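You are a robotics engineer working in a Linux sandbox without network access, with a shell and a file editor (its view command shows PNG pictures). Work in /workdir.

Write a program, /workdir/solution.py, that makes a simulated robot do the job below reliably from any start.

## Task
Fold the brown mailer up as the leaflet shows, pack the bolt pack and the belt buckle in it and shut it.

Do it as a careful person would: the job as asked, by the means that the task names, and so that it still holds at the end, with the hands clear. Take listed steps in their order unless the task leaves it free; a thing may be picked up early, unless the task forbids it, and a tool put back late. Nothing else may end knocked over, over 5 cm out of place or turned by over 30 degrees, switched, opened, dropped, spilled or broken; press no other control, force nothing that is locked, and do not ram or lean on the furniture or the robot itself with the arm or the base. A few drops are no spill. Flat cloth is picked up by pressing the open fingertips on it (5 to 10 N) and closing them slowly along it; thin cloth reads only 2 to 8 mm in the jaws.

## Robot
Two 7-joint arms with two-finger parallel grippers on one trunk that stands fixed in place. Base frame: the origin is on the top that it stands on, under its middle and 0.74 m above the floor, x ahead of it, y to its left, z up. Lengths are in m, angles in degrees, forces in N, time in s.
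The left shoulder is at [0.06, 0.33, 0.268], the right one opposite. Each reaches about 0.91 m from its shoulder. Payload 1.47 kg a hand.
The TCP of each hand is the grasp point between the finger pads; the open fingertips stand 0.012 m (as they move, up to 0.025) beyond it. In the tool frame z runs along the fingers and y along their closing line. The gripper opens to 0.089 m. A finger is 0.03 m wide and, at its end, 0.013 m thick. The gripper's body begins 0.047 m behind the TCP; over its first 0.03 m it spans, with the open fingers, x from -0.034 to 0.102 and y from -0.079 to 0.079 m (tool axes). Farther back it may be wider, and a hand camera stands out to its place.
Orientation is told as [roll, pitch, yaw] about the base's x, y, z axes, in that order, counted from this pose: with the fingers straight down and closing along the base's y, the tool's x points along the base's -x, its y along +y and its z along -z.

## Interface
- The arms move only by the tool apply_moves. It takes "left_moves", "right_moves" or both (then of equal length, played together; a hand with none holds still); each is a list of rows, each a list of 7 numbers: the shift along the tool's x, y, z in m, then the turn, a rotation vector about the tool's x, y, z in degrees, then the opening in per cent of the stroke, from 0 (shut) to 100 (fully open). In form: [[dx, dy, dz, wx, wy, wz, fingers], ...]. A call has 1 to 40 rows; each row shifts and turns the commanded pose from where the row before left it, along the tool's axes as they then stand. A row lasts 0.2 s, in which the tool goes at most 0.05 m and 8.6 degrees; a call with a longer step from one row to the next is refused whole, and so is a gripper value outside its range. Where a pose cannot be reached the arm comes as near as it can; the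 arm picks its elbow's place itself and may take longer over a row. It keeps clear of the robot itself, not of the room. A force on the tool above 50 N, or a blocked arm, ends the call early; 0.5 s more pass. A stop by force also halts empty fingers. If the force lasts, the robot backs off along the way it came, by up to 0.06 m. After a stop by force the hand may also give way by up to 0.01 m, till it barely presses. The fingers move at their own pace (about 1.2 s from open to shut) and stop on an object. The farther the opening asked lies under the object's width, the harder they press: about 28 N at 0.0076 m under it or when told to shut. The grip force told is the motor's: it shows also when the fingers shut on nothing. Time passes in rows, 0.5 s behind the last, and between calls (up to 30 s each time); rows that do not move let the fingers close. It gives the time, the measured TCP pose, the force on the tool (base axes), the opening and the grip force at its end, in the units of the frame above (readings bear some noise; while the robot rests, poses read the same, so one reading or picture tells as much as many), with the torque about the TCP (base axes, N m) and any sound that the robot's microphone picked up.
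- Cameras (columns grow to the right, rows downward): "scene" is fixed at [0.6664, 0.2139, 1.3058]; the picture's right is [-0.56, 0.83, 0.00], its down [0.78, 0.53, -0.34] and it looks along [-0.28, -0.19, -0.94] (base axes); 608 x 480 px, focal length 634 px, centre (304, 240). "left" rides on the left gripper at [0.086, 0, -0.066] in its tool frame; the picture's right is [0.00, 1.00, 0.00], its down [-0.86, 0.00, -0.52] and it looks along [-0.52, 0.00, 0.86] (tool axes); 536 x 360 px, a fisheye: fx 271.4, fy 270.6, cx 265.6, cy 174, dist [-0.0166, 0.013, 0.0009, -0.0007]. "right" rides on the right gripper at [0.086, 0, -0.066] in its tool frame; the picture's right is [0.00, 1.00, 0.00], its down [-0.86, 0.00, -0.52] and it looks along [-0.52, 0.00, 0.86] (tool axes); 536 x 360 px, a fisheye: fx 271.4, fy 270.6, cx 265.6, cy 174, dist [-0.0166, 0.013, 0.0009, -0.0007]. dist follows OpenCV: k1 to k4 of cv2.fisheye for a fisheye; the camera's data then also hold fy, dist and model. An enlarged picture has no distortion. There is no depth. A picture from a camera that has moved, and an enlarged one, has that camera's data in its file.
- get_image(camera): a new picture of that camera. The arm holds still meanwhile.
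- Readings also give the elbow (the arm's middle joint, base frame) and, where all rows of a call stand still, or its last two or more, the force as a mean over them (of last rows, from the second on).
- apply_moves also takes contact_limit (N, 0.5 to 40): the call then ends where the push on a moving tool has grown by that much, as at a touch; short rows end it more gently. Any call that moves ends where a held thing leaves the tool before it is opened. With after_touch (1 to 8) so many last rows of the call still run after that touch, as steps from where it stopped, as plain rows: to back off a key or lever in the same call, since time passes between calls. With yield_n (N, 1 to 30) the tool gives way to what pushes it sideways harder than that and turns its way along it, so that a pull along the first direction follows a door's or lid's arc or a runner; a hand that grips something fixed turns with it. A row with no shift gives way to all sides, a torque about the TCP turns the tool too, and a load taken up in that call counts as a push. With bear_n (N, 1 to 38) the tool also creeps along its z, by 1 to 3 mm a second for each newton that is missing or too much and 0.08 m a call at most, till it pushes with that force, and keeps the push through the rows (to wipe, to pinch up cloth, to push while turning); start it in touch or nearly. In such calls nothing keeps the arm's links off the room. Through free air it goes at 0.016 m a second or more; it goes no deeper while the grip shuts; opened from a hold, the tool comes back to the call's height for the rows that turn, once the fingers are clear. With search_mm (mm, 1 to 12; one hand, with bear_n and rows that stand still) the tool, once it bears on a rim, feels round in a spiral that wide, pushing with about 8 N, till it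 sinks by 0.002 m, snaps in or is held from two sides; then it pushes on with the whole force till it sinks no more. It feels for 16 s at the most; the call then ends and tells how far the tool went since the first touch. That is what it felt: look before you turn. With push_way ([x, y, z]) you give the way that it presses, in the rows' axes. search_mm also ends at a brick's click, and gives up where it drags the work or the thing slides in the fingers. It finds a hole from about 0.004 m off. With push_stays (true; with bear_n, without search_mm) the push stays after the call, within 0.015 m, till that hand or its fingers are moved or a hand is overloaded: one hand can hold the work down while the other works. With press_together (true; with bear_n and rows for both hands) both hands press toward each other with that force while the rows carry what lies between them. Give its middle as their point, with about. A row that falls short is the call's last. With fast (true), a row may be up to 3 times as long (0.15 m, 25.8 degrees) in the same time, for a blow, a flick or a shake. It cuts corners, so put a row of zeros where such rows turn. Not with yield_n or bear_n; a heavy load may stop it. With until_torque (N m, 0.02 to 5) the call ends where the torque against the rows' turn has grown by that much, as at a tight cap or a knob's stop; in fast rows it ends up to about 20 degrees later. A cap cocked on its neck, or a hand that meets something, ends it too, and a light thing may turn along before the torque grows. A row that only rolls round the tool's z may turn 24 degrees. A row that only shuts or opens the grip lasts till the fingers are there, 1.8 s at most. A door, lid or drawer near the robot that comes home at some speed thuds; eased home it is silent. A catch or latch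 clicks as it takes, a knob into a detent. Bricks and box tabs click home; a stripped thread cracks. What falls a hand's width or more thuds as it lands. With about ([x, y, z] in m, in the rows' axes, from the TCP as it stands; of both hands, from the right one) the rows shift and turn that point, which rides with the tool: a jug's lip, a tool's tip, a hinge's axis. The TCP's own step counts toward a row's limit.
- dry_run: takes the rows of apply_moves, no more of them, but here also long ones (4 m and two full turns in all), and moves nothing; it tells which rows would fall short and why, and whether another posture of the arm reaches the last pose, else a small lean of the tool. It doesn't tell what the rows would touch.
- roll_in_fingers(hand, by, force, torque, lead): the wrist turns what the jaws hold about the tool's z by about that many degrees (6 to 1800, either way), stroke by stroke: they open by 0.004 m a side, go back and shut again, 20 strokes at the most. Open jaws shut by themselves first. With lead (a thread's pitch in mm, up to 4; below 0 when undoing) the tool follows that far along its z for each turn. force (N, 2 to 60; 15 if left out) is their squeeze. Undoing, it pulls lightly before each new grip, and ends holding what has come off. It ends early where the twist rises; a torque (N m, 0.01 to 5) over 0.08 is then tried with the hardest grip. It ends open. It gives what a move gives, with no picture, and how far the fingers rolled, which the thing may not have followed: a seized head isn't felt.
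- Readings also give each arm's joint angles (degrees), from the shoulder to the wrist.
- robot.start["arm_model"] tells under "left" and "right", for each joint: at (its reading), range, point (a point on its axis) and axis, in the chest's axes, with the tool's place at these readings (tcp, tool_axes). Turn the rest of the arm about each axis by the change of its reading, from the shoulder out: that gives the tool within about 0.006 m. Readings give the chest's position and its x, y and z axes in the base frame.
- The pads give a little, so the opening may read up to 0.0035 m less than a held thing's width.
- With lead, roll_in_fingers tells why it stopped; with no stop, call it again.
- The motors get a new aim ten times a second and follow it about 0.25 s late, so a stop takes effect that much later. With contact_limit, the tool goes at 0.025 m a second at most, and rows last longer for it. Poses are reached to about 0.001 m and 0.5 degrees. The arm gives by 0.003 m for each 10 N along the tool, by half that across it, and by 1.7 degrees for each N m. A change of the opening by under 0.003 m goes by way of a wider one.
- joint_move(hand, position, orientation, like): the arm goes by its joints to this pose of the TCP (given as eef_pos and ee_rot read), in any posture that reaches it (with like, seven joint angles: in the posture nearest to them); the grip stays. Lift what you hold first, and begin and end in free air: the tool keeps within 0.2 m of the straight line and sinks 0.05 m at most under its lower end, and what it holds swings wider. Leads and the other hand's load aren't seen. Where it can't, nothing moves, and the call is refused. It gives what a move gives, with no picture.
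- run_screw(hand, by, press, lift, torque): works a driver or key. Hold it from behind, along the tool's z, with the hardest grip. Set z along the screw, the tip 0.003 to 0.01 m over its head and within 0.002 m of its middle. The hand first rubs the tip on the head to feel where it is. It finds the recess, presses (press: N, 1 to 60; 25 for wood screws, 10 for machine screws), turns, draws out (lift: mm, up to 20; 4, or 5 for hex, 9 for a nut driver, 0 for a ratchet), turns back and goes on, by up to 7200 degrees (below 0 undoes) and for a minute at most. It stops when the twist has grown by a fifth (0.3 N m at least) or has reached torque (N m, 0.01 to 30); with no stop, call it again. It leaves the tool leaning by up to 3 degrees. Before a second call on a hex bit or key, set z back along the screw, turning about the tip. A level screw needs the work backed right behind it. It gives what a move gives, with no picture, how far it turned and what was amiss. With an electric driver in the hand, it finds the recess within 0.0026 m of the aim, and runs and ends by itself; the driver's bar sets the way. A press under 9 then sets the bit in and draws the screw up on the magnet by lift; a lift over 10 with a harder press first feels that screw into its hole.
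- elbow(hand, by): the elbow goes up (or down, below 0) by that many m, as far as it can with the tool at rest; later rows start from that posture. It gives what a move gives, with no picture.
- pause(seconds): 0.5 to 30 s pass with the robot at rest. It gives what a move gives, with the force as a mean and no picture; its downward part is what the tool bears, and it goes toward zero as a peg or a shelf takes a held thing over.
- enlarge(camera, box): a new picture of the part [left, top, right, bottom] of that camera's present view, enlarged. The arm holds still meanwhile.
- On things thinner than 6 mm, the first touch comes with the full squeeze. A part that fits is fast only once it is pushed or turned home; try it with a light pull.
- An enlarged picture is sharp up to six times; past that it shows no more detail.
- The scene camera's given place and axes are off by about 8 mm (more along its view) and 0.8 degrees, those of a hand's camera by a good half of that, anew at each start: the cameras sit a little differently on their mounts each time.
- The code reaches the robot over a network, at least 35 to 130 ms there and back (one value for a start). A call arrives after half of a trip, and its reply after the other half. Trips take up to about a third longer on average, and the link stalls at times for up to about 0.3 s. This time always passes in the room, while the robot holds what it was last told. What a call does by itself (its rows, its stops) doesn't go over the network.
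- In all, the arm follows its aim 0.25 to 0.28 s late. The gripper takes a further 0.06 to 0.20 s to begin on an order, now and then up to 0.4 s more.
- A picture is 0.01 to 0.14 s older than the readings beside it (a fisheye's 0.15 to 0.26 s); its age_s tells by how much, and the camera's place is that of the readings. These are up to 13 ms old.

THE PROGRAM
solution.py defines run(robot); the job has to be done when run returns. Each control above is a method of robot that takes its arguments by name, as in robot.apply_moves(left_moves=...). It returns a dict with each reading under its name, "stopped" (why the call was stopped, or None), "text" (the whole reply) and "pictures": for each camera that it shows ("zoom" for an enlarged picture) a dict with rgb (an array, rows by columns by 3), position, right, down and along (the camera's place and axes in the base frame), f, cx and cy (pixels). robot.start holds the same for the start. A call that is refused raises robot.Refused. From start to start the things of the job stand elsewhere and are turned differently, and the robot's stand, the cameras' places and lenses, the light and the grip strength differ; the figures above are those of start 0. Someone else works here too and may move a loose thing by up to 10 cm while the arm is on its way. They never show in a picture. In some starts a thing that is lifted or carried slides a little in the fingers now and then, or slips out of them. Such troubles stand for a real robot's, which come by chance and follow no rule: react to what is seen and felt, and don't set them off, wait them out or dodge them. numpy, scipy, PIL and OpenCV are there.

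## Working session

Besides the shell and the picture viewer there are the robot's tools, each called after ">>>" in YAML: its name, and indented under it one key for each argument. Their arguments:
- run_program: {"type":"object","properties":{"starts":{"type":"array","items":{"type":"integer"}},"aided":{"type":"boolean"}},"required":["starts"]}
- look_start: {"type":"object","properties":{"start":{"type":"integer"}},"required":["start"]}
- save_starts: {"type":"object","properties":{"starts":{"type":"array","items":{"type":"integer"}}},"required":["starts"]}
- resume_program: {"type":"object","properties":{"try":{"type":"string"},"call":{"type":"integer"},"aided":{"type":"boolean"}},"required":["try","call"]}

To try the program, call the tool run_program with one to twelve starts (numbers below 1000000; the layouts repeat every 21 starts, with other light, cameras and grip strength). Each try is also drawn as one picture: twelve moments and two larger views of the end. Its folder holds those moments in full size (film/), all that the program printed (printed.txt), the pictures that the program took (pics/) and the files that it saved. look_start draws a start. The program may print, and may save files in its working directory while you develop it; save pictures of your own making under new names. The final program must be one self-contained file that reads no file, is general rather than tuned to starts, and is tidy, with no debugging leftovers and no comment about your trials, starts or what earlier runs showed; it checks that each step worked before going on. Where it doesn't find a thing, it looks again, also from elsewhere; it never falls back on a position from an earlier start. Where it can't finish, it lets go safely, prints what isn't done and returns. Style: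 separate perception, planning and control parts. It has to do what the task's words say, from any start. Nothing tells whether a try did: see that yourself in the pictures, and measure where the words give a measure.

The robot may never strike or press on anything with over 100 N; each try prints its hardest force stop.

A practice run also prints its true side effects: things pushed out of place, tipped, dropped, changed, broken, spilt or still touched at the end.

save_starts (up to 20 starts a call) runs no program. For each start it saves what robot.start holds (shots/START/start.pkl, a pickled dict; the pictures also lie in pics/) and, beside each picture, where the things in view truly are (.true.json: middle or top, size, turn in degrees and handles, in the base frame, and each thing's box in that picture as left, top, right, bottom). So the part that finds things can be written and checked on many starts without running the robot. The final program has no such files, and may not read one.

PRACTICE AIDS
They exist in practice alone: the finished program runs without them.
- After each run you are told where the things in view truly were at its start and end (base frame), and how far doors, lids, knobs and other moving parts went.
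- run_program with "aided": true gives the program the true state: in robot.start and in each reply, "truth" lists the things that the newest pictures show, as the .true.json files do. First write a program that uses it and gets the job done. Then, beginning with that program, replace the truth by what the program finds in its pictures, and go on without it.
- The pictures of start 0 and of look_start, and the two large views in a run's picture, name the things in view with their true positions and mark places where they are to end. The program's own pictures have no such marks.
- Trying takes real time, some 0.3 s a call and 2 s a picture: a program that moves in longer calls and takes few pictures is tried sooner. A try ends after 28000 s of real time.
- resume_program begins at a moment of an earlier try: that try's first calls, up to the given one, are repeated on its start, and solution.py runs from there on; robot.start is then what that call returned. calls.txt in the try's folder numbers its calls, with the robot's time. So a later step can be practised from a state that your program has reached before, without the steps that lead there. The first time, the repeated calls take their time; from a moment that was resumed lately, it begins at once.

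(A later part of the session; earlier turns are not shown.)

```bash
cd /workdir; cat src/c_see.py
```

```text
# ====================================================================== perception: pictures

class Picture:
    """A picture of a hand camera, read as maps of colours: 1 for yes, -1 for no, 0 where the robot hides the view.

    `mount` is the camera's own error (shift and turn in its axes), which all its pictures share."""

    def __init__(self, data, mount, robot_spheres):
        self.place, self.mount = np.array(data['position'], float), mount
        self.axes = Rotation.from_matrix(np.array([data['right'], data['down'], data['along']]).T).as_matrix()
        self.focal, self.centre = np.array([data['f'], data['fy']]), np.array([data['cx'], data['cy']])
        self.lens = [*data['dist'][::-1], 1]
        smooth = cv2.GaussianBlur(data['rgb'].astype(np.float32), (0, 0), .8) + 8
        self.maps = {'clear': self.unhidden(smooth, *robot_spheres)}
        # Colours are told relative to the light blue table, which takes out the camera's cast and exposure.
        colour = np.log(np.dstack([smooth[..., [0, 2]] / smooth[..., 1:2], smooth.mean(2)]))
        table = np.stack(np.meshgrid(np.arange(.02, .31, .004), np.arange(-.5, .39, .004), [0.]), -1).reshape(-1, 3)
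        pixels = self.project(table)
        column, row = pixels[self.read('clear', pixels) > .99].astype(int).T
        if len(row) < 500:
            raise NoWay('the table is not in view')
        coolness = colour[row, column] @ (-1, 1, 0)
        bluish = colour[row, column][coolness > np.percentile(coolness, 92) - .1]
        reddish, blue, light = (colour - np.median(bluish, 0)).transpose(2, 0, 1)
        warmth = (reddish - blue) / 2
        is_table = np.minimum((.08 - np.hypot(reddish, blue) / 1.41) / .04, (light + .85) / .2)
        is_card = np.minimum((.1 - np.abs(warmth - .395)) / .03, (light + 1.9) / .2)
        maps = dict(table=is_table, card=is_card, ground=np.maximum(is_table, is_card), red=(reddish - .65) / .1,
                    blue=(blue - .02) / .03, dark=np.min([-is_table, -light / .2, (.28 - warmth) / .03], 0),
                    white=np.minimum((.08 - np.abs(warmth - .14)) / .03, (light + .7) / .2))
        self.maps.update({name: np.clip(value, -1, 1) * self.maps['clear'] for name, value in maps.items()})
        self.maps.update(warmth=np.clip(warmth, 0, .42) / .2, thing=-self.maps['ground'], other=-self.maps['card'])

    def unhidden(self, image, centres, radii):
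        rows, columns = image.shape[:2]
        off = (np.dstack(np.meshgrid(np.arange(1.5, columns, 4), np.arange(1.5, rows, 4))) - self.centre) / self.focal
        angle = np.linalg.norm(off, axis=2, keepdims=True)
        rays = np.dstack([off * np.sinc(angle / np.pi), np.cos(angle)]) @ self.axes.T
        reach = np.linalg.norm(centres - self.place, axis=1)
        far = reach > radii + .025
        hidden = (rays @ (centres - self.place)[far].T > np.sqrt(reach[far] ** 2 - radii[far] ** 2)).any(2)
        clear = cv2.resize((~hidden).astype(np.uint8), (columns, rows), interpolation=cv2.INTER_NEAREST)
        return cv2.erode(clear * (angle.repeat(4, 0).repeat(4, 1)[:rows, :columns, 0] < 1.08), np.ones((5, 5)),
                         borderValue=0).astype(np.float32)

    @property
    def eye(self):
        return self.place + self.axes @ self.mount[:3]

    def project(self, points):
        d = (points - self.eye) @ (self.axes @ Rotation.from_rotvec(self.mount[3:]).as_matrix())
        off = np.hypot(d[..., 0], d[..., 1]) + 1e-12
        angle = np.minimum(np.arctan2(off, d[..., 2]), 1.5)
        return d[..., :2] * (angle * np.polyval(self.lens, angle ** 2) / off)[..., None] * self.focal + self.centre

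    def read(self, name, pixels):
        return ndimage.map_coordinates(self.maps[name], np.moveaxis(pixels[..., ::-1], -1, 0), order=1)

    def at(self, name, points):
        return self.read(name, self.project(points))


# ====================================================================== perception: shapes

class Slab:
    """A convex prism with sample points: `fill` and `outline` on its middle plane, `rim` (point, tangent, outward) on its edges."""

    def __init__(self, outline, low, high, pitch):
        corners = np.array(outline, float)
        corners = corners[cv2.convexHull(corners.astype(np.float32), returnPoints=False)[:, 0]]
        self.bounds = np.r_[corners.min(0), low], np.r_[corners.max(0), high]
        self.normals, self.offsets, rim = [UP, -UP], [high, -low], []
        for a, b in zip(corners, np.roll(corners, -1, 0)):
            along = unit(np.r_[b - a, 0])
            out, n = np.cross(along, UP), int(np.linalg.norm(b - a) / pitch + .7)
            self.normals.append(out)
            self.offsets.append(out[:2] @ a)
            rim += [(np.r_[a + (b - a) * (i + .5) / n, z], along, out + up * UP)
                    for i in range(n) for z, up in ((low, -1), (high, 1))]
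            rim += [(np.r_[p, z], UP, out + way * along) for p, way in ((a, -1), (b, 1))
                    for z in np.arange(low + pitch, high - pitch / 2, 2 * pitch)]
        self.normals, self.offsets, self.rim = np.array(self.normals), np.array(self.offsets), np.array(rim)
        grid = np.stack(np.meshgrid(*(np.arange(a + pitch / 2, b, 1.6 * pitch) for a, b in zip(corners.min(0), corners.max(0))),
                                    [(low + high) / 2]), -1).reshape(-1, 3)
        self.fill = grid[(grid @ self.normals.T < self.offsets).all(1)]
        ring = np.c_[corners, np.full(len(corners), (low + high) / 2)]
        self.outline = np.linspace(ring, np.roll(ring, -1, 0), 5, endpoint=False, axis=1).reshape(-1, 3)

    def crossed(self, eye, points):
        """Which lines of sight pass through the slab."""
        with np.errstate(divide='ignore', invalid='ignore'):
            rate = (points - eye) @ self.normals.T
            depth = (self.offsets - self.normals @ eye) / rate
        return np.where(rate < 0, depth, 0).max(1) < np.where(rate >= 0, depth, np.inf).min(1)


class Body:
    """Slabs that are placed by `values`: x, y, yaw and whatever else moves."""

    @property
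    def frame(self):
        return Frame(*self.values[:3])

    def put(self, frame):
        self.values[:3] = frame.x, frame.y, frame.yaw

    def rim(self):
        return np.concatenate([slab.rim @ R.T + np.outer((1, 0, 0), t) for slab, (R, t) in zip(self.slabs, self.placements())])

    def covers(self, eye, points, but=()):
        return np.any([slab.crossed((eye - t) @ R, (points - t) @ R)
                       for i, (slab, (R, t)) in enumerate(zip(self.slabs, self.placements())) if i not in but], 0)

    def surround(self, eye, gap):
        """Points just outside of the body's silhouette."""
        rim = self.rim()[::3]
        points = rim[:, 0] + gap * rim[:, 2]
        return points[~self.covers(eye, points) & ~self.covers(eye, rim[:, 0] + .0003 * rim[:, 2])]


class Mailer(Body):
    name, contrast, inside, outside = 'mailer', 'warmth', 'card', 'other'
    slabs = [Slab(panel[3], -CARD / 2, CARD / 2, .006) for panel in PANELS.values()]
    keys = list(PANELS)

    def __init__(self):
        self.values, self.fixed = np.zeros(3 + len(PANELS)), set()

    def fix(self, angles):
        """Notes folds that are locked at these angles."""
        self.fixed |= set(angles)
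        for key, angle in angles.items():
            self[key] = angle

    def slot(self, key):
        return 3 + self.keys.index(key)

    def __getitem__(self, key):
        return float(self.values[self.slot(key)])

    def __setitem__(self, key, angle):
        self.values[self.slot(key)] = angle

    def placements(self):
        placed = {None: (self.frame.axes, self.frame.origin + CARD / 2 * UP)}
        creases = np.array([(*panel[2], 0) for panel in PANELS.values()]) * np.radians(self.values[3:, None])
        for (key, (parent, point, _, _)), fold in zip(PANELS.items(), Rotation.from_rotvec(creases).as_matrix()):
            (R, t), point = placed[parent], np.array([*point, 0])
            placed[key] = R @ fold, t + R @ (point - fold @ point)
        return list(placed.values())[1:]

    def pattern(self, eye):
        fill = np.concatenate([slab.fill @ R.T + t for slab, (R, t) in zip(self.slabs, self.placements())])
        return [('card', fill[::7]), ('other', self.surround(eye, .012)[::2])]

    def branch(self, key):
        """The indices of a panel and of all that hang on it."""
        return [self.keys.index(key)] + [i for child, panel in PANELS.items() if panel[0] == key for i in self.branch(child)]


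class Item(Body):
    """A thing to be packed. It is gripped across its width at `grip` along its length; its second mark is on its top alone."""
    contrast, inside, outside = 'thing', 'thing', 'ground'

    def __init__(self, name, size, grip, slabs, marks):
        self.name, self.size, self.grip, self.slabs, self.marks = name, size, grip, slabs, marks
        self.values, self.level, self.upturned = np.zeros(3), 0., False

    def placements(self):
        return [(self.frame.axes, self.frame.origin + self.level * UP)] * len(self.slabs)

    def pattern(self, eye):
        top = [self.level + self.size[2]]
        return [(colour, self.frame.to_base(np.stack(np.meshgrid(np.linspace(*u, 6), np.linspace(*v, 4), top), -1).reshape(-1, 3)))
                for colour, u, v in self.marks[:1 if self.upturned else 2]] + [('ground', self.surround(eye, .008)[::2])]


def bolt_pack():
    return Item('bolt pack', (.07, .045, .017), 0, [Slab(both_halves([(.035, -.0225), (.035, .0225)], u=-1), 0, .017, .003)],
                [('white', (-.031, .031), (-.02, .005)), ('blue', (-.031, .031), (.012, .02))])


def belt_buckle():
    body = both_halves([(-.011, .014), (.011, .022), (.045, .0225), (.0505, .0175)], v=-1)
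    tongue = both_halves([(-.0502, .004), (-.047, .0095), (-.04, .0125), (-.011, .0125)], v=-1)
    return Item('belt buckle', (.098, .046, .022), .025, [Slab(body, .001, .02, .003), Slab(tongue, .009, .012, .003)],
                [('dark', (-.004, .026), (-.013, .013)), ('red', (.035, .045), (-.014, .014))])


# ====================================================================== perception: finding and fitting

def search(body, pictures, xs, ys, yaws):
    """Puts the body where its pattern of colours suits the pictures best, and tells how well: 1 at the most."""
    body.values[:2] = np.mean(xs), np.mean(ys)
    places = np.stack(np.meshgrid(xs, ys, [0.]), -1).reshape(-1, 1, 3)
    best = (-np.inf,)
    for yaw in yaws:
        body.values[2] = yaw
        score = np.mean([picture.at(colour, points - body.frame.origin + places).mean(1)
                         for picture in pictures for colour, points in body.pattern(picture.eye)], 0)
        best = max(best, (score.max(), *places[score.argmax(), 0, :2], yaw))
    body.values[:3] = best[1:]
    return best[0]


def overlap(mailer, picture):
    """How many pixels of card the mailer's silhouette covers, less those that are something else."""
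    outlines = [slab.outline @ R.T + t for slab, (R, t) in zip(mailer.slabs, mailer.placements())]
    pixels = np.round(picture.project(np.concatenate(outlines))).astype(np.int32)
    covered = np.zeros(picture.maps['card'].shape, np.uint8)
    for polygon in np.split(pixels, np.cumsum([len(outline) for outline in outlines[:-1]])):
        cv2.fillPoly(covered, [polygon], 1)
    return picture.maps['card'][covered > 0].sum()


def swing_to_fit(mailer, picture, expected):
    """Turns the folds to where the silhouette suits the picture best. Each stays at its expected angle unless the gain is clear."""
    slots, usual = [mailer.slot(key) for key in expected], np.array(list(expected.values()))
    sizes = np.array([min(100, sum(len(mailer.slabs[i].fill) for i in mailer.branch(key))) for key in expected])
    choices = [[a for a in around(angle, 144, 9) if (-75 if key == 'lid' else -9) < a < 140] for key, angle in expected.items()]

    def merit(angles):
        mailer.values[slots] = angles
        return overlap(mailer, picture) - sizes @ np.interp(np.abs(angles - usual), (0, 18, 140), (0, 3, 5))
    mailer.values[slots] = max(product(*choices), key=merit)


def match_edges(body, picture, reach):
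    """For the rim points on the silhouette: their indices, their normals, the nearest edges in the picture, and which have one."""
    point, along, out = body.rim().transpose(1, 0, 2)
    index = np.flatnonzero(~body.covers(picture.eye, point + .0002 * out) & (picture.at('clear', point) > .99))
    aside = np.cross(along[index], point[index] - picture.eye)
    aside *= np.sign((aside * out[index]).sum(1, keepdims=True)) / np.linalg.norm(aside, axis=1, keepdims=True)
    wide = ~body.covers(picture.eye, point[index] + .006 * aside)
    index, aside = index[wide], aside[wide]
    here = picture.project(point[index])
    normal = (picture.project(point[index] + .001 * along[index]) - here) @ [[0, 1], [-1, 0]]
    normal *= np.sign(((picture.project(point[index] + .001 * aside) - here) * normal).sum(1, keepdims=True))
    normal /= np.linalg.norm(normal, axis=1, keepdims=True) + 1e-12
    steps = np.arange(-reach, reach + .1, .5)

    def profile(name, shift):
        return picture.read(name, here[:, None] + (steps + shift)[:, None] * normal[:, None])
    drop = profile(body.contrast, -1.5) - profile(body.contrast, 1.5)
    drop *= (profile(body.inside, -3) > 0) & (profile(body.outside, 3) > 0)
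    peak = (drop / (1 + (steps / reach) ** 2)).argmax(1)
    weight = np.clip(drop - .6 * drop[np.arange(len(peak)), peak, None], 0, None) * (np.abs(steps - steps[peak, None]) < 2.6)
    offset = weight @ steps / (weight.sum(1) + 1e-9)
    return index, normal, here + offset[:, None] * normal, drop.max(1) > .2


def fit(body, pictures, folds=(), mount=None):
    """Fits the body's place, the named folds and, if given, the camera's mount to the edges in the pictures.

    Tells which share of the silhouette is borne out in the worst picture; 0 if the place stays uncertain."""
    unknowns = [(body.values, i, spread) for i, spread in enumerate((.02, .02, 10))]
    unknowns += [(body.values, body.slot(key), 4) for key in folds]
    unknowns += [(mount, i, .003 if i < 3 else .005) for i in range(6) if mount is not None]
    moved = np.zeros(len(unknowns))

    def misses():
        points = body.rim()[:, 0]
        return [((edge - picture.project(points[index])) * normal).sum(1) + 99 * ~found
                for picture, (index, normal, edge, found) in zip(pictures, matches)]
    for reach in (16, 12, 8, 5, 4, 3, 3):
        matches = [match_edges(body, picture, reach) for picture in pictures]
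        miss, slopes = np.concatenate(misses()), []
        for values, i, spread in unknowns:
            values[i] += spread / 100
            slopes.append(100 * (miss - np.concatenate(misses())))
            values[i] -= spread / 100
        J, step = np.array(slopes).T, np.zeros(len(unknowns))
        for _ in range(6):
            weight = (miss < 50) / (1 + ((miss - J @ step) / (reach / 4)) ** 2) ** 2
            firmness = J.T * weight @ J + np.eye(len(unknowns))
            step = np.linalg.solve(firmness, J.T * weight @ miss - moved)
        moved += step
        for (values, i, spread), change in zip(unknowns, step):
            values[i] += spread * change
    if (np.sqrt(np.diag(np.linalg.inv(firmness))[:3]) > (.05, .05, .12)).any():
        return 0.
    return min((np.abs(miss) < 1.5).sum() / max(len(miss), 50) for miss in misses())


def around(middle, span, step):
    return middle + np.linspace(-span, span, 2 * round(span / step) + 1)


def locate_mailer(mailer, picture, folds):
    """Finds the mailer near where it is expected, with the named folds at any angle. Tells whether it has."""
    before, angles = mailer.values.copy(), {key: mailer[key] for key in folds}
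    loose = [key for key in PANELS if key in folds or mailer[key] and key not in mailer.fixed]
    for span in (0, .13):
        if span:
            search(mailer, [picture], around(before[0], span, .013), around(before[1], span, .013), around(before[2], 48, 6))
        fit(mailer, [picture], loose)
        for _ in range(2):
            swing_to_fit(mailer, picture, angles)
            share = fit(mailer, [picture], loose)
        if share > .6:
            return True
        mailer.values[:] = before
    return False


def locate_item(item, picture, middle, span, box):
    """Finds the item within `span` of `middle`, on the table or in the box. Tells whether it has."""
    expected = item.values.copy()
    for item.upturned in (False, True):
        score = search(item, [picture], around(middle[0], span, .007), around(middle[1], span, .007), range(0, 360, 12))
        item.level = CARD * bool((np.abs(box.from_base(item.frame.origin)[:2]) < (.09, HALF_DEPTH)).all())
        if score > (.75 if item.upturned else .45) and fit(item, [picture]) > (.65 if item.upturned else .45):
            return True
    item.values[:] = expected
    return False


def table_edge(pictures, axis, others):
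    """Where the table ends along the base's x or y, from lines of samples at `others` on the other axis."""
    steps = np.arange(.2, .7, .001)
    points = np.zeros((len(steps), len(others), 3))
    points[..., axis], points[..., 1 - axis] = steps[:, None], others
    drops = np.zeros(len(steps))
    for picture in pictures:
        if picture.eye[axis] < .3:
            table, clear = picture.at('table', points), picture.at('clear', points) > .99
            drops[6:-6] += ((table[:-12] - table[12:]) * (clear[:-12] & clear[12:])).sum(1)
    if drops.max() < .2 * len(others):
        raise Trouble("the table's edge is not found")
    near = np.abs(steps - steps[drops.argmax()]) < .012
    return float(np.average(steps[near], weights=np.clip(drops[near] - drops.max() / 2, 0, None)))
```

```bash
cd /workdir; ls; wc -l src/*.py; cat src/a_base.py src/b_arm.py
```

```text
dev
pics
runs
shots
solution.py
src
start0
  160 src/a_base.py
  225 src/b_arm.py
  333 src/c_see.py
  323 src/d_strokes.py
  228 src/e_control.py
  429 src/f_job.py
 1698 total
"""Folds a roll-end mailer, packs a bolt pack and a belt buckle in it and shuts it."""
import re
from contextlib import suppress
from functools import partial
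from itertools import islice, product
from operator import itemgetter

import cv2
import numpy as np
from scipy import ndimage
from scipy.spatial.distance import cdist
from scipy.spatial.transform import Rotation

OTHER = {'left': 'right', 'right': 'left'}
UP = np.array([0., 0., 1.])


class Trouble(Exception):
    """A step cannot be done, or did not work."""


class NoWay(Trouble):
    """Trouble that is known before anything has moved."""


# ====================================================================== geometry

def sin(deg):
    return np.sin(np.radians(deg))


def cos(deg):
    return np.cos(np.radians(deg))


def unit(v):
    v = np.asarray(v, float)
    return v / np.linalg.norm(v)


def turn(axis, deg):
    return Rotation.from_rotvec(unit(axis) * np.radians(deg)).as_matrix()


def wrap(deg):
    return (deg + 180) % 360 - 180


def bearing(azimuth, elevation):
    return np.array([cos(azimuth) * cos(elevation), sin(azimuth) * cos(elevation), sin(elevation)])


class Frame:
    """A frame on the table top. With side = -1 its first axis is mirrored."""

    def __init__(self, x, y, yaw, side=1):
        self.x, self.y, self.yaw, self.side = x, y, yaw, side
        self.origin = np.array([x, y, 0.])
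        self.axes = turn(UP, yaw) * [side, 1, 1]

    def mirrored(self, side):
        return Frame(self.x, self.y, self.yaw, side)

    def to_base(self, points):
        return np.asarray(points, float) @ self.axes.T + self.origin

    def from_base(self, points):
        return (np.asarray(points, float) - self.origin) @ self.axes

    def hand(self, tip, back, camera, width=0.):
        """The hand whose fingertips flank `tip`, with its wrist towards `back` and its camera towards `camera`."""
        z = -unit(self.axes @ back)
        y = unit(np.cross(z, self.axes @ camera))
        return Hand(self.to_base(tip) - z * finger_reach(width), np.stack([np.cross(y, z), y, z], 1), width)


STROKE = 0.089
FINGERS_DOWN = np.diag([-1., 1., -1.])


def finger_reach(width):
    """How far the fingertips stand beyond the TCP; the fingers swing on parallel links."""
    swing = (width / 2 - 0.009) / 0.055
    return 0.012 + 0.055 * (np.sqrt(1 - swing ** 2) - 0.7644)


class Hand:
    """A pose of the TCP with an opening of the fingers."""

    def __init__(self, p, R, width):
        self.p, self.R, self.width = np.asarray(p, float), R, width

    def shifted(self, by):
        return Hand(self.p + by, self.R, self.width)

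    def backed(self, by):
        return self.shifted(-by * self.R[:, 2])

    def opened(self, width):
        return Hand(self.p, self.R, width)

    def flipped(self):
        return Hand(self.p, self.R * [-1, -1, 1], self.width)


def roll_pitch_yaw(R):
    """The hand's axes as the robot is told them."""
    R = R @ FINGERS_DOWN
    yaw = np.degrees(np.arctan2(R[1, 0], R[0, 0]))
    R = turn(UP, -yaw) @ R
    return np.degrees([np.arctan2(-R[1, 2], R[1, 1]), np.arctan2(-R[2, 0], R[0, 0])]).tolist() + [float(yaw)]


def whole(stroke):
    return sum(stroke.values(), [])


def between(path, step, swing):
    """The path cut into pieces no longer than `step` and `swing`, without its first pose."""
    out = []
    for a, b in zip(path, path[1:]):
        spin = Rotation.from_matrix(a.R.T @ b.R).as_rotvec()
        n = max(1, int(np.ceil(max(np.linalg.norm(b.p - a.p) / step, np.degrees(np.linalg.norm(spin)) / swing) - 1e-6)))
        out += [Hand(a.p + (b.p - a.p) * i / n, a.R @ Rotation.from_rotvec(spin * i / n).as_matrix(), b.width)
                for i in range(1, n + 1)]
    return out


# ====================================================================== the mailer
# Its frame: u along the front wall, v from the front wall to the lid, z up, from the middle of its floor.

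U, V = np.array([1., 0., 0.]), np.array([0., 1., 0.])
CARD, HALF_DEPTH, WALL, LID, WING_HINGE = .003, .0565, .063, .1096, .0827
EAR = [(.09, .0595), (.138, .0595), (.142, .0635), (.142, .1012), (.1175, .115), (.09, .117)]
WING = [(.0827, .1225), (.0905, .124), (.103, .1305), (.117, .1425), (.1355, .168), (.1355, .2025), (.0827, .222)]
TUCK = [(.077, .229), (.077, .2645), (.0755, .272), (.071, .2786), (.0647, .283), (.057, .2845)]


def mirrored(outline, u=1, v=1):
    return [(u * a, v * b) for a, b in outline]


def both_halves(half, u=1, v=1):
    return half + mirrored(half, u, v)[::-1]


# Each panel: the panel that it hangs on, a point and the direction of that crease, and its outline in the flat blank.
PANELS = {'floor': (None, (0, 0), (1, 0), both_halves([(.0933, -.0565), (.0933, .0565)], u=-1)),
          'front': ('floor', (0, -.0565), (-1, 0), both_halves([(.09, -.0565), (.09, -.1192)], u=-1)),
          'back': ('floor', (0, .0565), (1, 0), both_halves([(.09, .0565), (.09, .1194)], u=-1)),
          'lid': ('back', (0, .1194), (1, 0), both_halves([(.0827, .1194), (.0827, .229)], u=-1)),
          'tuck': ('lid', (0, .229), (1, 0), both_halves(TUCK, u=-1))}
for s in (1, -1):
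    PANELS.update({
        ('front ear', s): ('front', (s * .09, 0), (0, -s), mirrored(EAR, s, -1)),
        ('back ear', s): ('back', (s * .09, 0), (0, -s), mirrored(EAR, s)),
        ('outer', s): ('floor', (s * .0933, 0), (0, -s), both_halves([(s * .0933, .0577), (s * .1562, .0577)], v=-1)),
        ('top', s): (('outer', s), (s * .1562, 0), (0, -s), both_halves([(s * .1562, .053), (s * .163, .053)], v=-1)),
        ('inner', s): (('top', s), (s * .163, 0), (0, -s), both_halves([(s * .163, .053), (s * .2245, .0505)], v=-1)),
        ('wing', s): ('lid', (s * WING_HINGE, 0), (0, -s), mirrored(WING, s))})


# ====================================================================== planning: the arms

# The right arm stretched upwards, from its shoulder; the left arm is its mirror image.
JOINT_POINTS = np.array([[0, 0, 0], [0, 0, 0], [0, 0, .293], [.0525, 0, .293], [-.025, 0, .6355],
                         [-.025, 0, .6355], [-.101, 0, .7325]])
TCP_POINT, TCP_AXES = np.array([-.101, 0, .8825]), np.diag([-1., -1., 1.])
JOINT_LOW = np.array([-175, -116, -175, -3, -175, -95, -175.])
JOINT_HIGH = np.array([175, 118, 175, 181, 175, 178, 175.])
LEVERAGE = np.array([1, 1, 1, 1, .5, .7, .3])
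SHOULDER = {'left': np.array([.06, .33, .268]), 'right': np.array([.06, -.33, .268])}
# Spheres that cover the links (link, x, y, z, radius) and the hand (x, y, z, radius in tool axes).
LINK_SPHERES = np.array([
    [0, 0, 0, -.22, .052], [0, 0, 0, -.15, .048], [1, 0, 0, -.07, .047], [1, 0, 0, 0, .047], [1, 0, .03, 0, .047],
    [2, 0, .08, 0, .047], [2, 0, .085, .06, .042], [2, 0, .075, .11, .047], [2, 0, .03, .14, .045],
    [2, 0, 0, .085, .057], [2, 0, 0, .12, .058], [2, 0, 0, .16, .053],
    [3, 0, 0, .21, .044], [3, .025, .005, .255, .043], [3, .0525, .02, .293, .045],
    [3, .0525, -.02, .293, .045], [4, .0525, -.085, .293, .048], [4, .015, -.09, .33, .048],
    [4, -.02, -.08, .37, .048], [4, -.025, -.02, .4, .042], [4, -.025, 0, .44, .04], [4, -.025, 0, .48, .04],
    [5, -.025, -.01, .5, .04], [5, -.025, -.045, .54, .032], [5, -.025, -.058, .59, .03],
    [5, -.025, -.045, .6355, .04], [6, -.025, .015, .6355, .042], [6, -.06, .01, .6355, .042],
    [6, -.101, 0, .625, .042], [6, -.101, 0, .68, .04], [6, -.101, 0, .73, .04]])
HAND_SPHERES = np.array([
    [0, 0, -.115, .04], [0, .022, -.075, .032], [0, -.022, -.075, .032], [0, .07, -.053, .014],
    [0, -.07, -.053, .014], [0, .055, -.07, .014], [0, -.055, -.07, .014], [.088, 0, -.07, .018],
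    [.06, 0, -.095, .012], [-.058, 0, -.1, .025], [0, 0, -.03, .025], [0, 0, .005, .018],
    [0, .038, .014, .022], [0, -.038, .014, .022]])
RADIUS = np.r_[LINK_SPHERES[:, 4], HAND_SPHERES[:, 3]]
LINK = np.r_[LINK_SPHERES[:, 0], np.full(len(HAND_SPHERES), 7)].astype(int)
FINGER = np.arange(len(LINK)) >= len(LINK) - 4
# By how much the hand may come closer to each part than the arm may.
AT_WORK, AT_PACKING, AT_TABLE, IN_AIR = (dict(table=a, tray=b, lid=c) for a, b, c in ((1, 1, 1), (1, 1, .015), (1, 0, 0), (0, 0, 0)))


def handedness(arm):
    return -1 if arm == 'left' else 1


def chain(arm, joints):
    """Rotation and shift of each link for a batch of postures."""
    q = np.radians(np.atleast_2d(joints))
    R, t = np.empty((8, len(q), 3, 3)), np.empty((8, len(q), 3))
    R[0], t[0] = np.eye(3), SHOULDER[arm]
    for i in range(7):
        step, c, s = np.zeros((len(q), 3, 3)), np.cos(q[:, i]), np.sin(q[:, i])
        a, b, s = (0, 1, s * handedness(arm)) if i % 2 == 0 else (2, 0, s)
        step[:, a, a], step[:, b, b], step[:, b, a], step[:, a, b], step[:, 3 - a - b, 3 - a - b] = c, c, s, -s, 1
        R[i + 1] = R[i] @ step
        t[i + 1] = t[i] + (R[i] - R[i + 1]) @ JOINT_POINTS[i]
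    return R, t


def tool_pose(arm, joints):
    R, t = chain(arm, joints)
    return R[7] @ TCP_POINT + t[7], R[7] @ TCP_AXES


def solve(arm, hand, joints, rounds):
    """Least-motion inverse kinematics from a batch of postures; also tells which of them arrive."""
    q = np.array(np.atleast_2d(joints), float)
    for k in range(rounds + 1):
        R, t = chain(arm, q)
        tcp = R[7] @ TCP_POINT + t[7]
        miss = np.c_[hand.p - tcp, .3 * Rotation.from_matrix(hand.R @ (R[7] @ TCP_AXES).transpose(0, 2, 1)).as_rotvec()]
        worst = np.abs(miss).max(1)
        if k == rounds or worst.max() < 2e-4:
            return q, worst < 6e-4
        axes = np.stack([R[i][:, :, 1] if i % 2 else R[i][:, :, 2] * handedness(arm) for i in range(7)], 1)
        levers = tcp[:, None] - np.stack([R[i] @ JOINT_POINTS[i] + t[i] for i in range(7)], 1)
        J = np.concatenate([np.cross(axes, levers), .3 * axes], 2)
        dq = (J @ np.linalg.solve(J.transpose(0, 2, 1) @ J + 1e-5 * np.eye(6), miss[..., None]))[..., 0]
        dq *= np.minimum(1, .4 / (np.abs(dq).max(1, keepdims=True) + 1e-9))
        q = np.clip(q + np.degrees(dq), JOINT_LOW, JOINT_HIGH)


def spheres(arm, joints):
    R, t = chain(arm, joints)
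    centres = np.vstack([LINK_SPHERES[:, 1:4] * [1, handedness(arm), 1], TCP_POINT + HAND_SPHERES[:, :3] @ TCP_AXES.T])
    return np.einsum('knij,kj->nki', R[LINK], centres) + t[LINK].transpose(1, 0, 2)


def outwards(arm, joints):
    """How far all of the arm is out on its own side of the trunk."""
    return (-handedness(arm) * spheres(arm, joints)[0, :, 1] - RADIUS).min()


def box_gap(centres, low, high):
    outside = np.maximum(np.asarray(low) - centres, centres - np.asarray(high))
    return np.linalg.norm(np.maximum(outside, 0), axis=-1) + np.minimum(outside.max(-1), 0)


def sphere_gap(a, radius_a, b, radius_b):
    square = (a * a).sum(-1)[:, :, None] + (b * b).sum(-1)[:, None] - 2 * a @ b.transpose(0, 2, 1)
    return (np.sqrt(np.maximum(square, 0)) - radius_a[:, None] - radius_b).min((1, 2))


class Room:
    """What the arms have to keep clear of, told from the table's front left corner."""

    def __init__(self, front=.37, end=.45):
        self.front, self.end = front, end
        self.fixed = [((front - .235, end + .02, -1), (front - .2, end + .06, 2)),        # shelf posts
                      ((-1, end + .02, -1), (front - .585, end + .06, 2)),
                      ((-1, end + .02, .24), (front - .2, 2, .295)),                      # shelf boards and their load
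                      ((-1, end + .04, -1), (front - .255, 2, .365)),
                      ((-1, end + .02, .695), (front - .2, 2, .76)),
                      ((-1, -2, -1), (front - .68, 2, 2)),                                # wall
                      ((-1, -.25, -1), (front - .47, .25, .33)),                          # leaflets
                      ((-1, -1.2, -1), (front - .42, end - .95, .33)),
                      ((-.02, -.02, -1), (.02, .02, 1.2)), ((-.07, -.035, -1), (.075, .035, .115))]   # trunk
        self.table = ((-1, -2, -.1), (front, end, .035))
        self.work = []         # the parts of the mailer: name, axes, origin and the corners of a box in these axes

    def depth_in_work(self, point):
        return max((-box_gap((point - origin) @ axes, *box) for _, axes, origin, box in self.work), default=0)

    def gaps(self, arm, joints, other, at=IN_AIR):
        """The clearance to each obstacle in each posture. Without a posture for the other arm, only its fixed column counts."""
        c = spheres(arm, joints)
        moving, body = LINK >= 2, (LINK == 7) & ~FINGER
        steadiness = np.where(LINK == 2, 2, 1)        # close to the shoulder, half the clearance is as good
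        gaps = [((box_gap(c, *box) - RADIUS) * steadiness)[:, moving].min(1) for box in self.fixed]
        gaps.append((box_gap(c[:, body], (-1, -2, -.04), (self.front, self.end, -.008)) - RADIUS[body]).min(1))
        for name, axes, origin, box in [('table', np.eye(3), 0, self.table)] + self.work:
            gaps.append((box_gap((c - origin) @ axes, *box) - RADIUS + at[name] * (LINK == 7))[:, LINK >= 3].min(1))
        gaps += [(box_gap(c, (.044, y, -1), (.076, y, .132)) - .051 - RADIUS)[:, LINK == 7].min(1) for y in (.33, -.33)]    # the arms' feet
        for a, b in ((LINK >= 5, LINK <= 2), (LINK == 7, (LINK == 3) | (LINK == 4))):
            gaps.append(sphere_gap(c[:, a], RADIUS[a], c[:, b], RADIUS[b]))
        there, joints = (LINK <= 1, np.zeros(7)) if other is None else (LINK >= 0, other)
        gaps.append(sphere_gap(c[:, moving], RADIUS[moving], spheres(OTHER[arm], joints)[:, there], RADIUS[there]))
        return np.array(gaps)


def follow(arm, joints, path):
    """The postures along a path of the hand, for a batch of first postures."""
    track, arrived = [], True
    for hand in [path[0]] + between(path, .04, 14):
        joints, good = solve(arm, hand, joints, 5)
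        track.append(joints)
        arrived = arrived & good
    return np.array(track), arrived


def comfort(room, arm, track, other, at):
    """A length that grows with clearance and with the distance from joint limits and singular postures."""
    gap = room.gaps(arm, track.reshape(-1, 7), other, at).reshape(-1, *track.shape[:2]).min((0, 1))
    slack = np.minimum(track - JOINT_LOW, JOINT_HIGH - track) + [0, 0, 0, 2, 0, 0, 0]
    shoulder = np.hypot(track[..., 1], np.abs(track[..., 2]) - 90) - 12
    slack = np.min([slack.min(2), shoulder, track[..., 3] - 15, np.abs(track[..., 5])], (0, 1))
    return np.minimum(np.minimum(gap, .0016 * slack), .04)


def best_postures(room, arm, paths, now, other, at, tries=140):
    """(comfort, index of the path, first posture) for ways to work along one of the paths, the best first."""
    seeds = np.random.default_rng(0).uniform([-90, -50, -90, 60, -170, -70, -150], [110, 80, 150, 160, 170, 130, 150], (tries, 7))
    seeds[:tries // 2, 4] *= .35
    seeds[:tries // 2, 5] = 65
    seeds[0] = now
    found = []
    for index, path in enumerate(paths):
        first, good = solve(arm, path[0], seeds, 30)
        if good.any():
            track, good = follow(arm, first[good], path)
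            track = track[:, good]
            if good.any():
                found += [(c, index, q) for c, q in zip(comfort(room, arm, track, other, at), track[0])]
    return sorted(found, key=lambda f: 2.5e-5 * np.linalg.norm(f[2] - now) - f[0])


def route(room, arm, start, goal, other):
    """Postures through which straight joint moves lead clear from start to goal, or None.

    Grows a tree from each end. The longer that takes, the less clearance will do."""
    ends = np.array([start, goal])
    end_gaps = room.gaps(arm, ends, other)[:, None]

    def free(a, b):
        lines = np.linspace(np.atleast_2d(a), np.atleast_2d(b), int(np.abs(b - a).max() / 3) + 3)
        postures = lines.reshape(-1, 7)
        tcp = tool_pose(arm, postures)[0].reshape(len(lines), -1, 3)
        direct = np.linalg.norm(tcp - np.linspace(tcp[0], tcp[-1], len(tcp)), axis=2) < .17
        high = tcp[..., 2] > np.minimum(tcp[0, :, 2], tcp[-1, :, 2]) - .04
        wanted = np.minimum(clearance, (end_gaps - .002 + .0004 * cdist(postures, ends, 'chebyshev')).min(2))
        return (direct & high & (room.gaps(arm, postures, other) > wanted).all(0).reshape(len(lines), -1)).all(0)

    rng = np.random.default_rng(0)
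    branches, clearance = [[[start]], [[goal]]], .027
    way = [start, goal] if free(start, goal)[0] else None
    for clearance in np.interp(range(500), (120, 300), (.027, .013)):
        if way:
            break
        grown, far = sorted(branches, key=len)
        tips, far_tips = (np.array([branch[-1] for branch in tree]) for tree in (grown, far))
        aims = np.r_[rng.choice(tips, 20), rng.choice(far_tips, 10)] + rng.normal(size=(30, 7)) * rng.uniform(5, 100, (30, 1))
        aims = np.clip(aims, JOINT_LOW + 8, JOINT_HIGH - 8)
        nearest = cdist(aims * LEVERAGE, tips * LEVERAGE).argmin(1)
        steps = aims - tips[nearest]
        new = tips[nearest] + steps * np.minimum(1, rng.uniform(5, 24, (30, 1)) / np.abs(steps).max(1, keepdims=True))
        good = free(tips[nearest], new)
        grown += [grown[i] + [tip] for i, tip in zip(nearest[good], new[good])]
        if good.any():
            apart = cdist(new[good] * LEVERAGE, far_tips * LEVERAGE)
            i, j = np.unravel_index(apart.argmin(), apart.shape)
            link = np.linspace(new[good][i], far_tips[j], int(apart.min() / 30) + 2)
            if free(link[:-1], link[1:]).all():
                way = (grown[i - len(apart)] + list(link[1:-1]) + far[j][::-1])[::1 if grown is branches[0] else -1]
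    if way is None:
        return None
    short, i = [], 0
    while i < len(way) - 1:
        i = next(j for j in range(len(way) - 1, i, -1) if j == i + 1 or free(way[i], way[j])[0])
        short.append(way[i])
    return short


def robot_spheres(reading):
    """Spheres that cover both arms and their fingers, as the readings tell them."""
    centres, radii = [], []
    for arm in OTHER:
        joints, half = reading[arm + '_joint angles'], reading[arm + '_gripper_width'] / 2 + .008
        (p,), (R,) = tool_pose(arm, joints)
        centres += [spheres(arm, joints)[0], p + np.array([(0, y, z) for y in (-half, half) for z in (.008, -.02)]) @ R.T]
        radii += [RADIUS + .004, np.full(4, .021)]
    return np.concatenate(centres), np.concatenate(radii)
```

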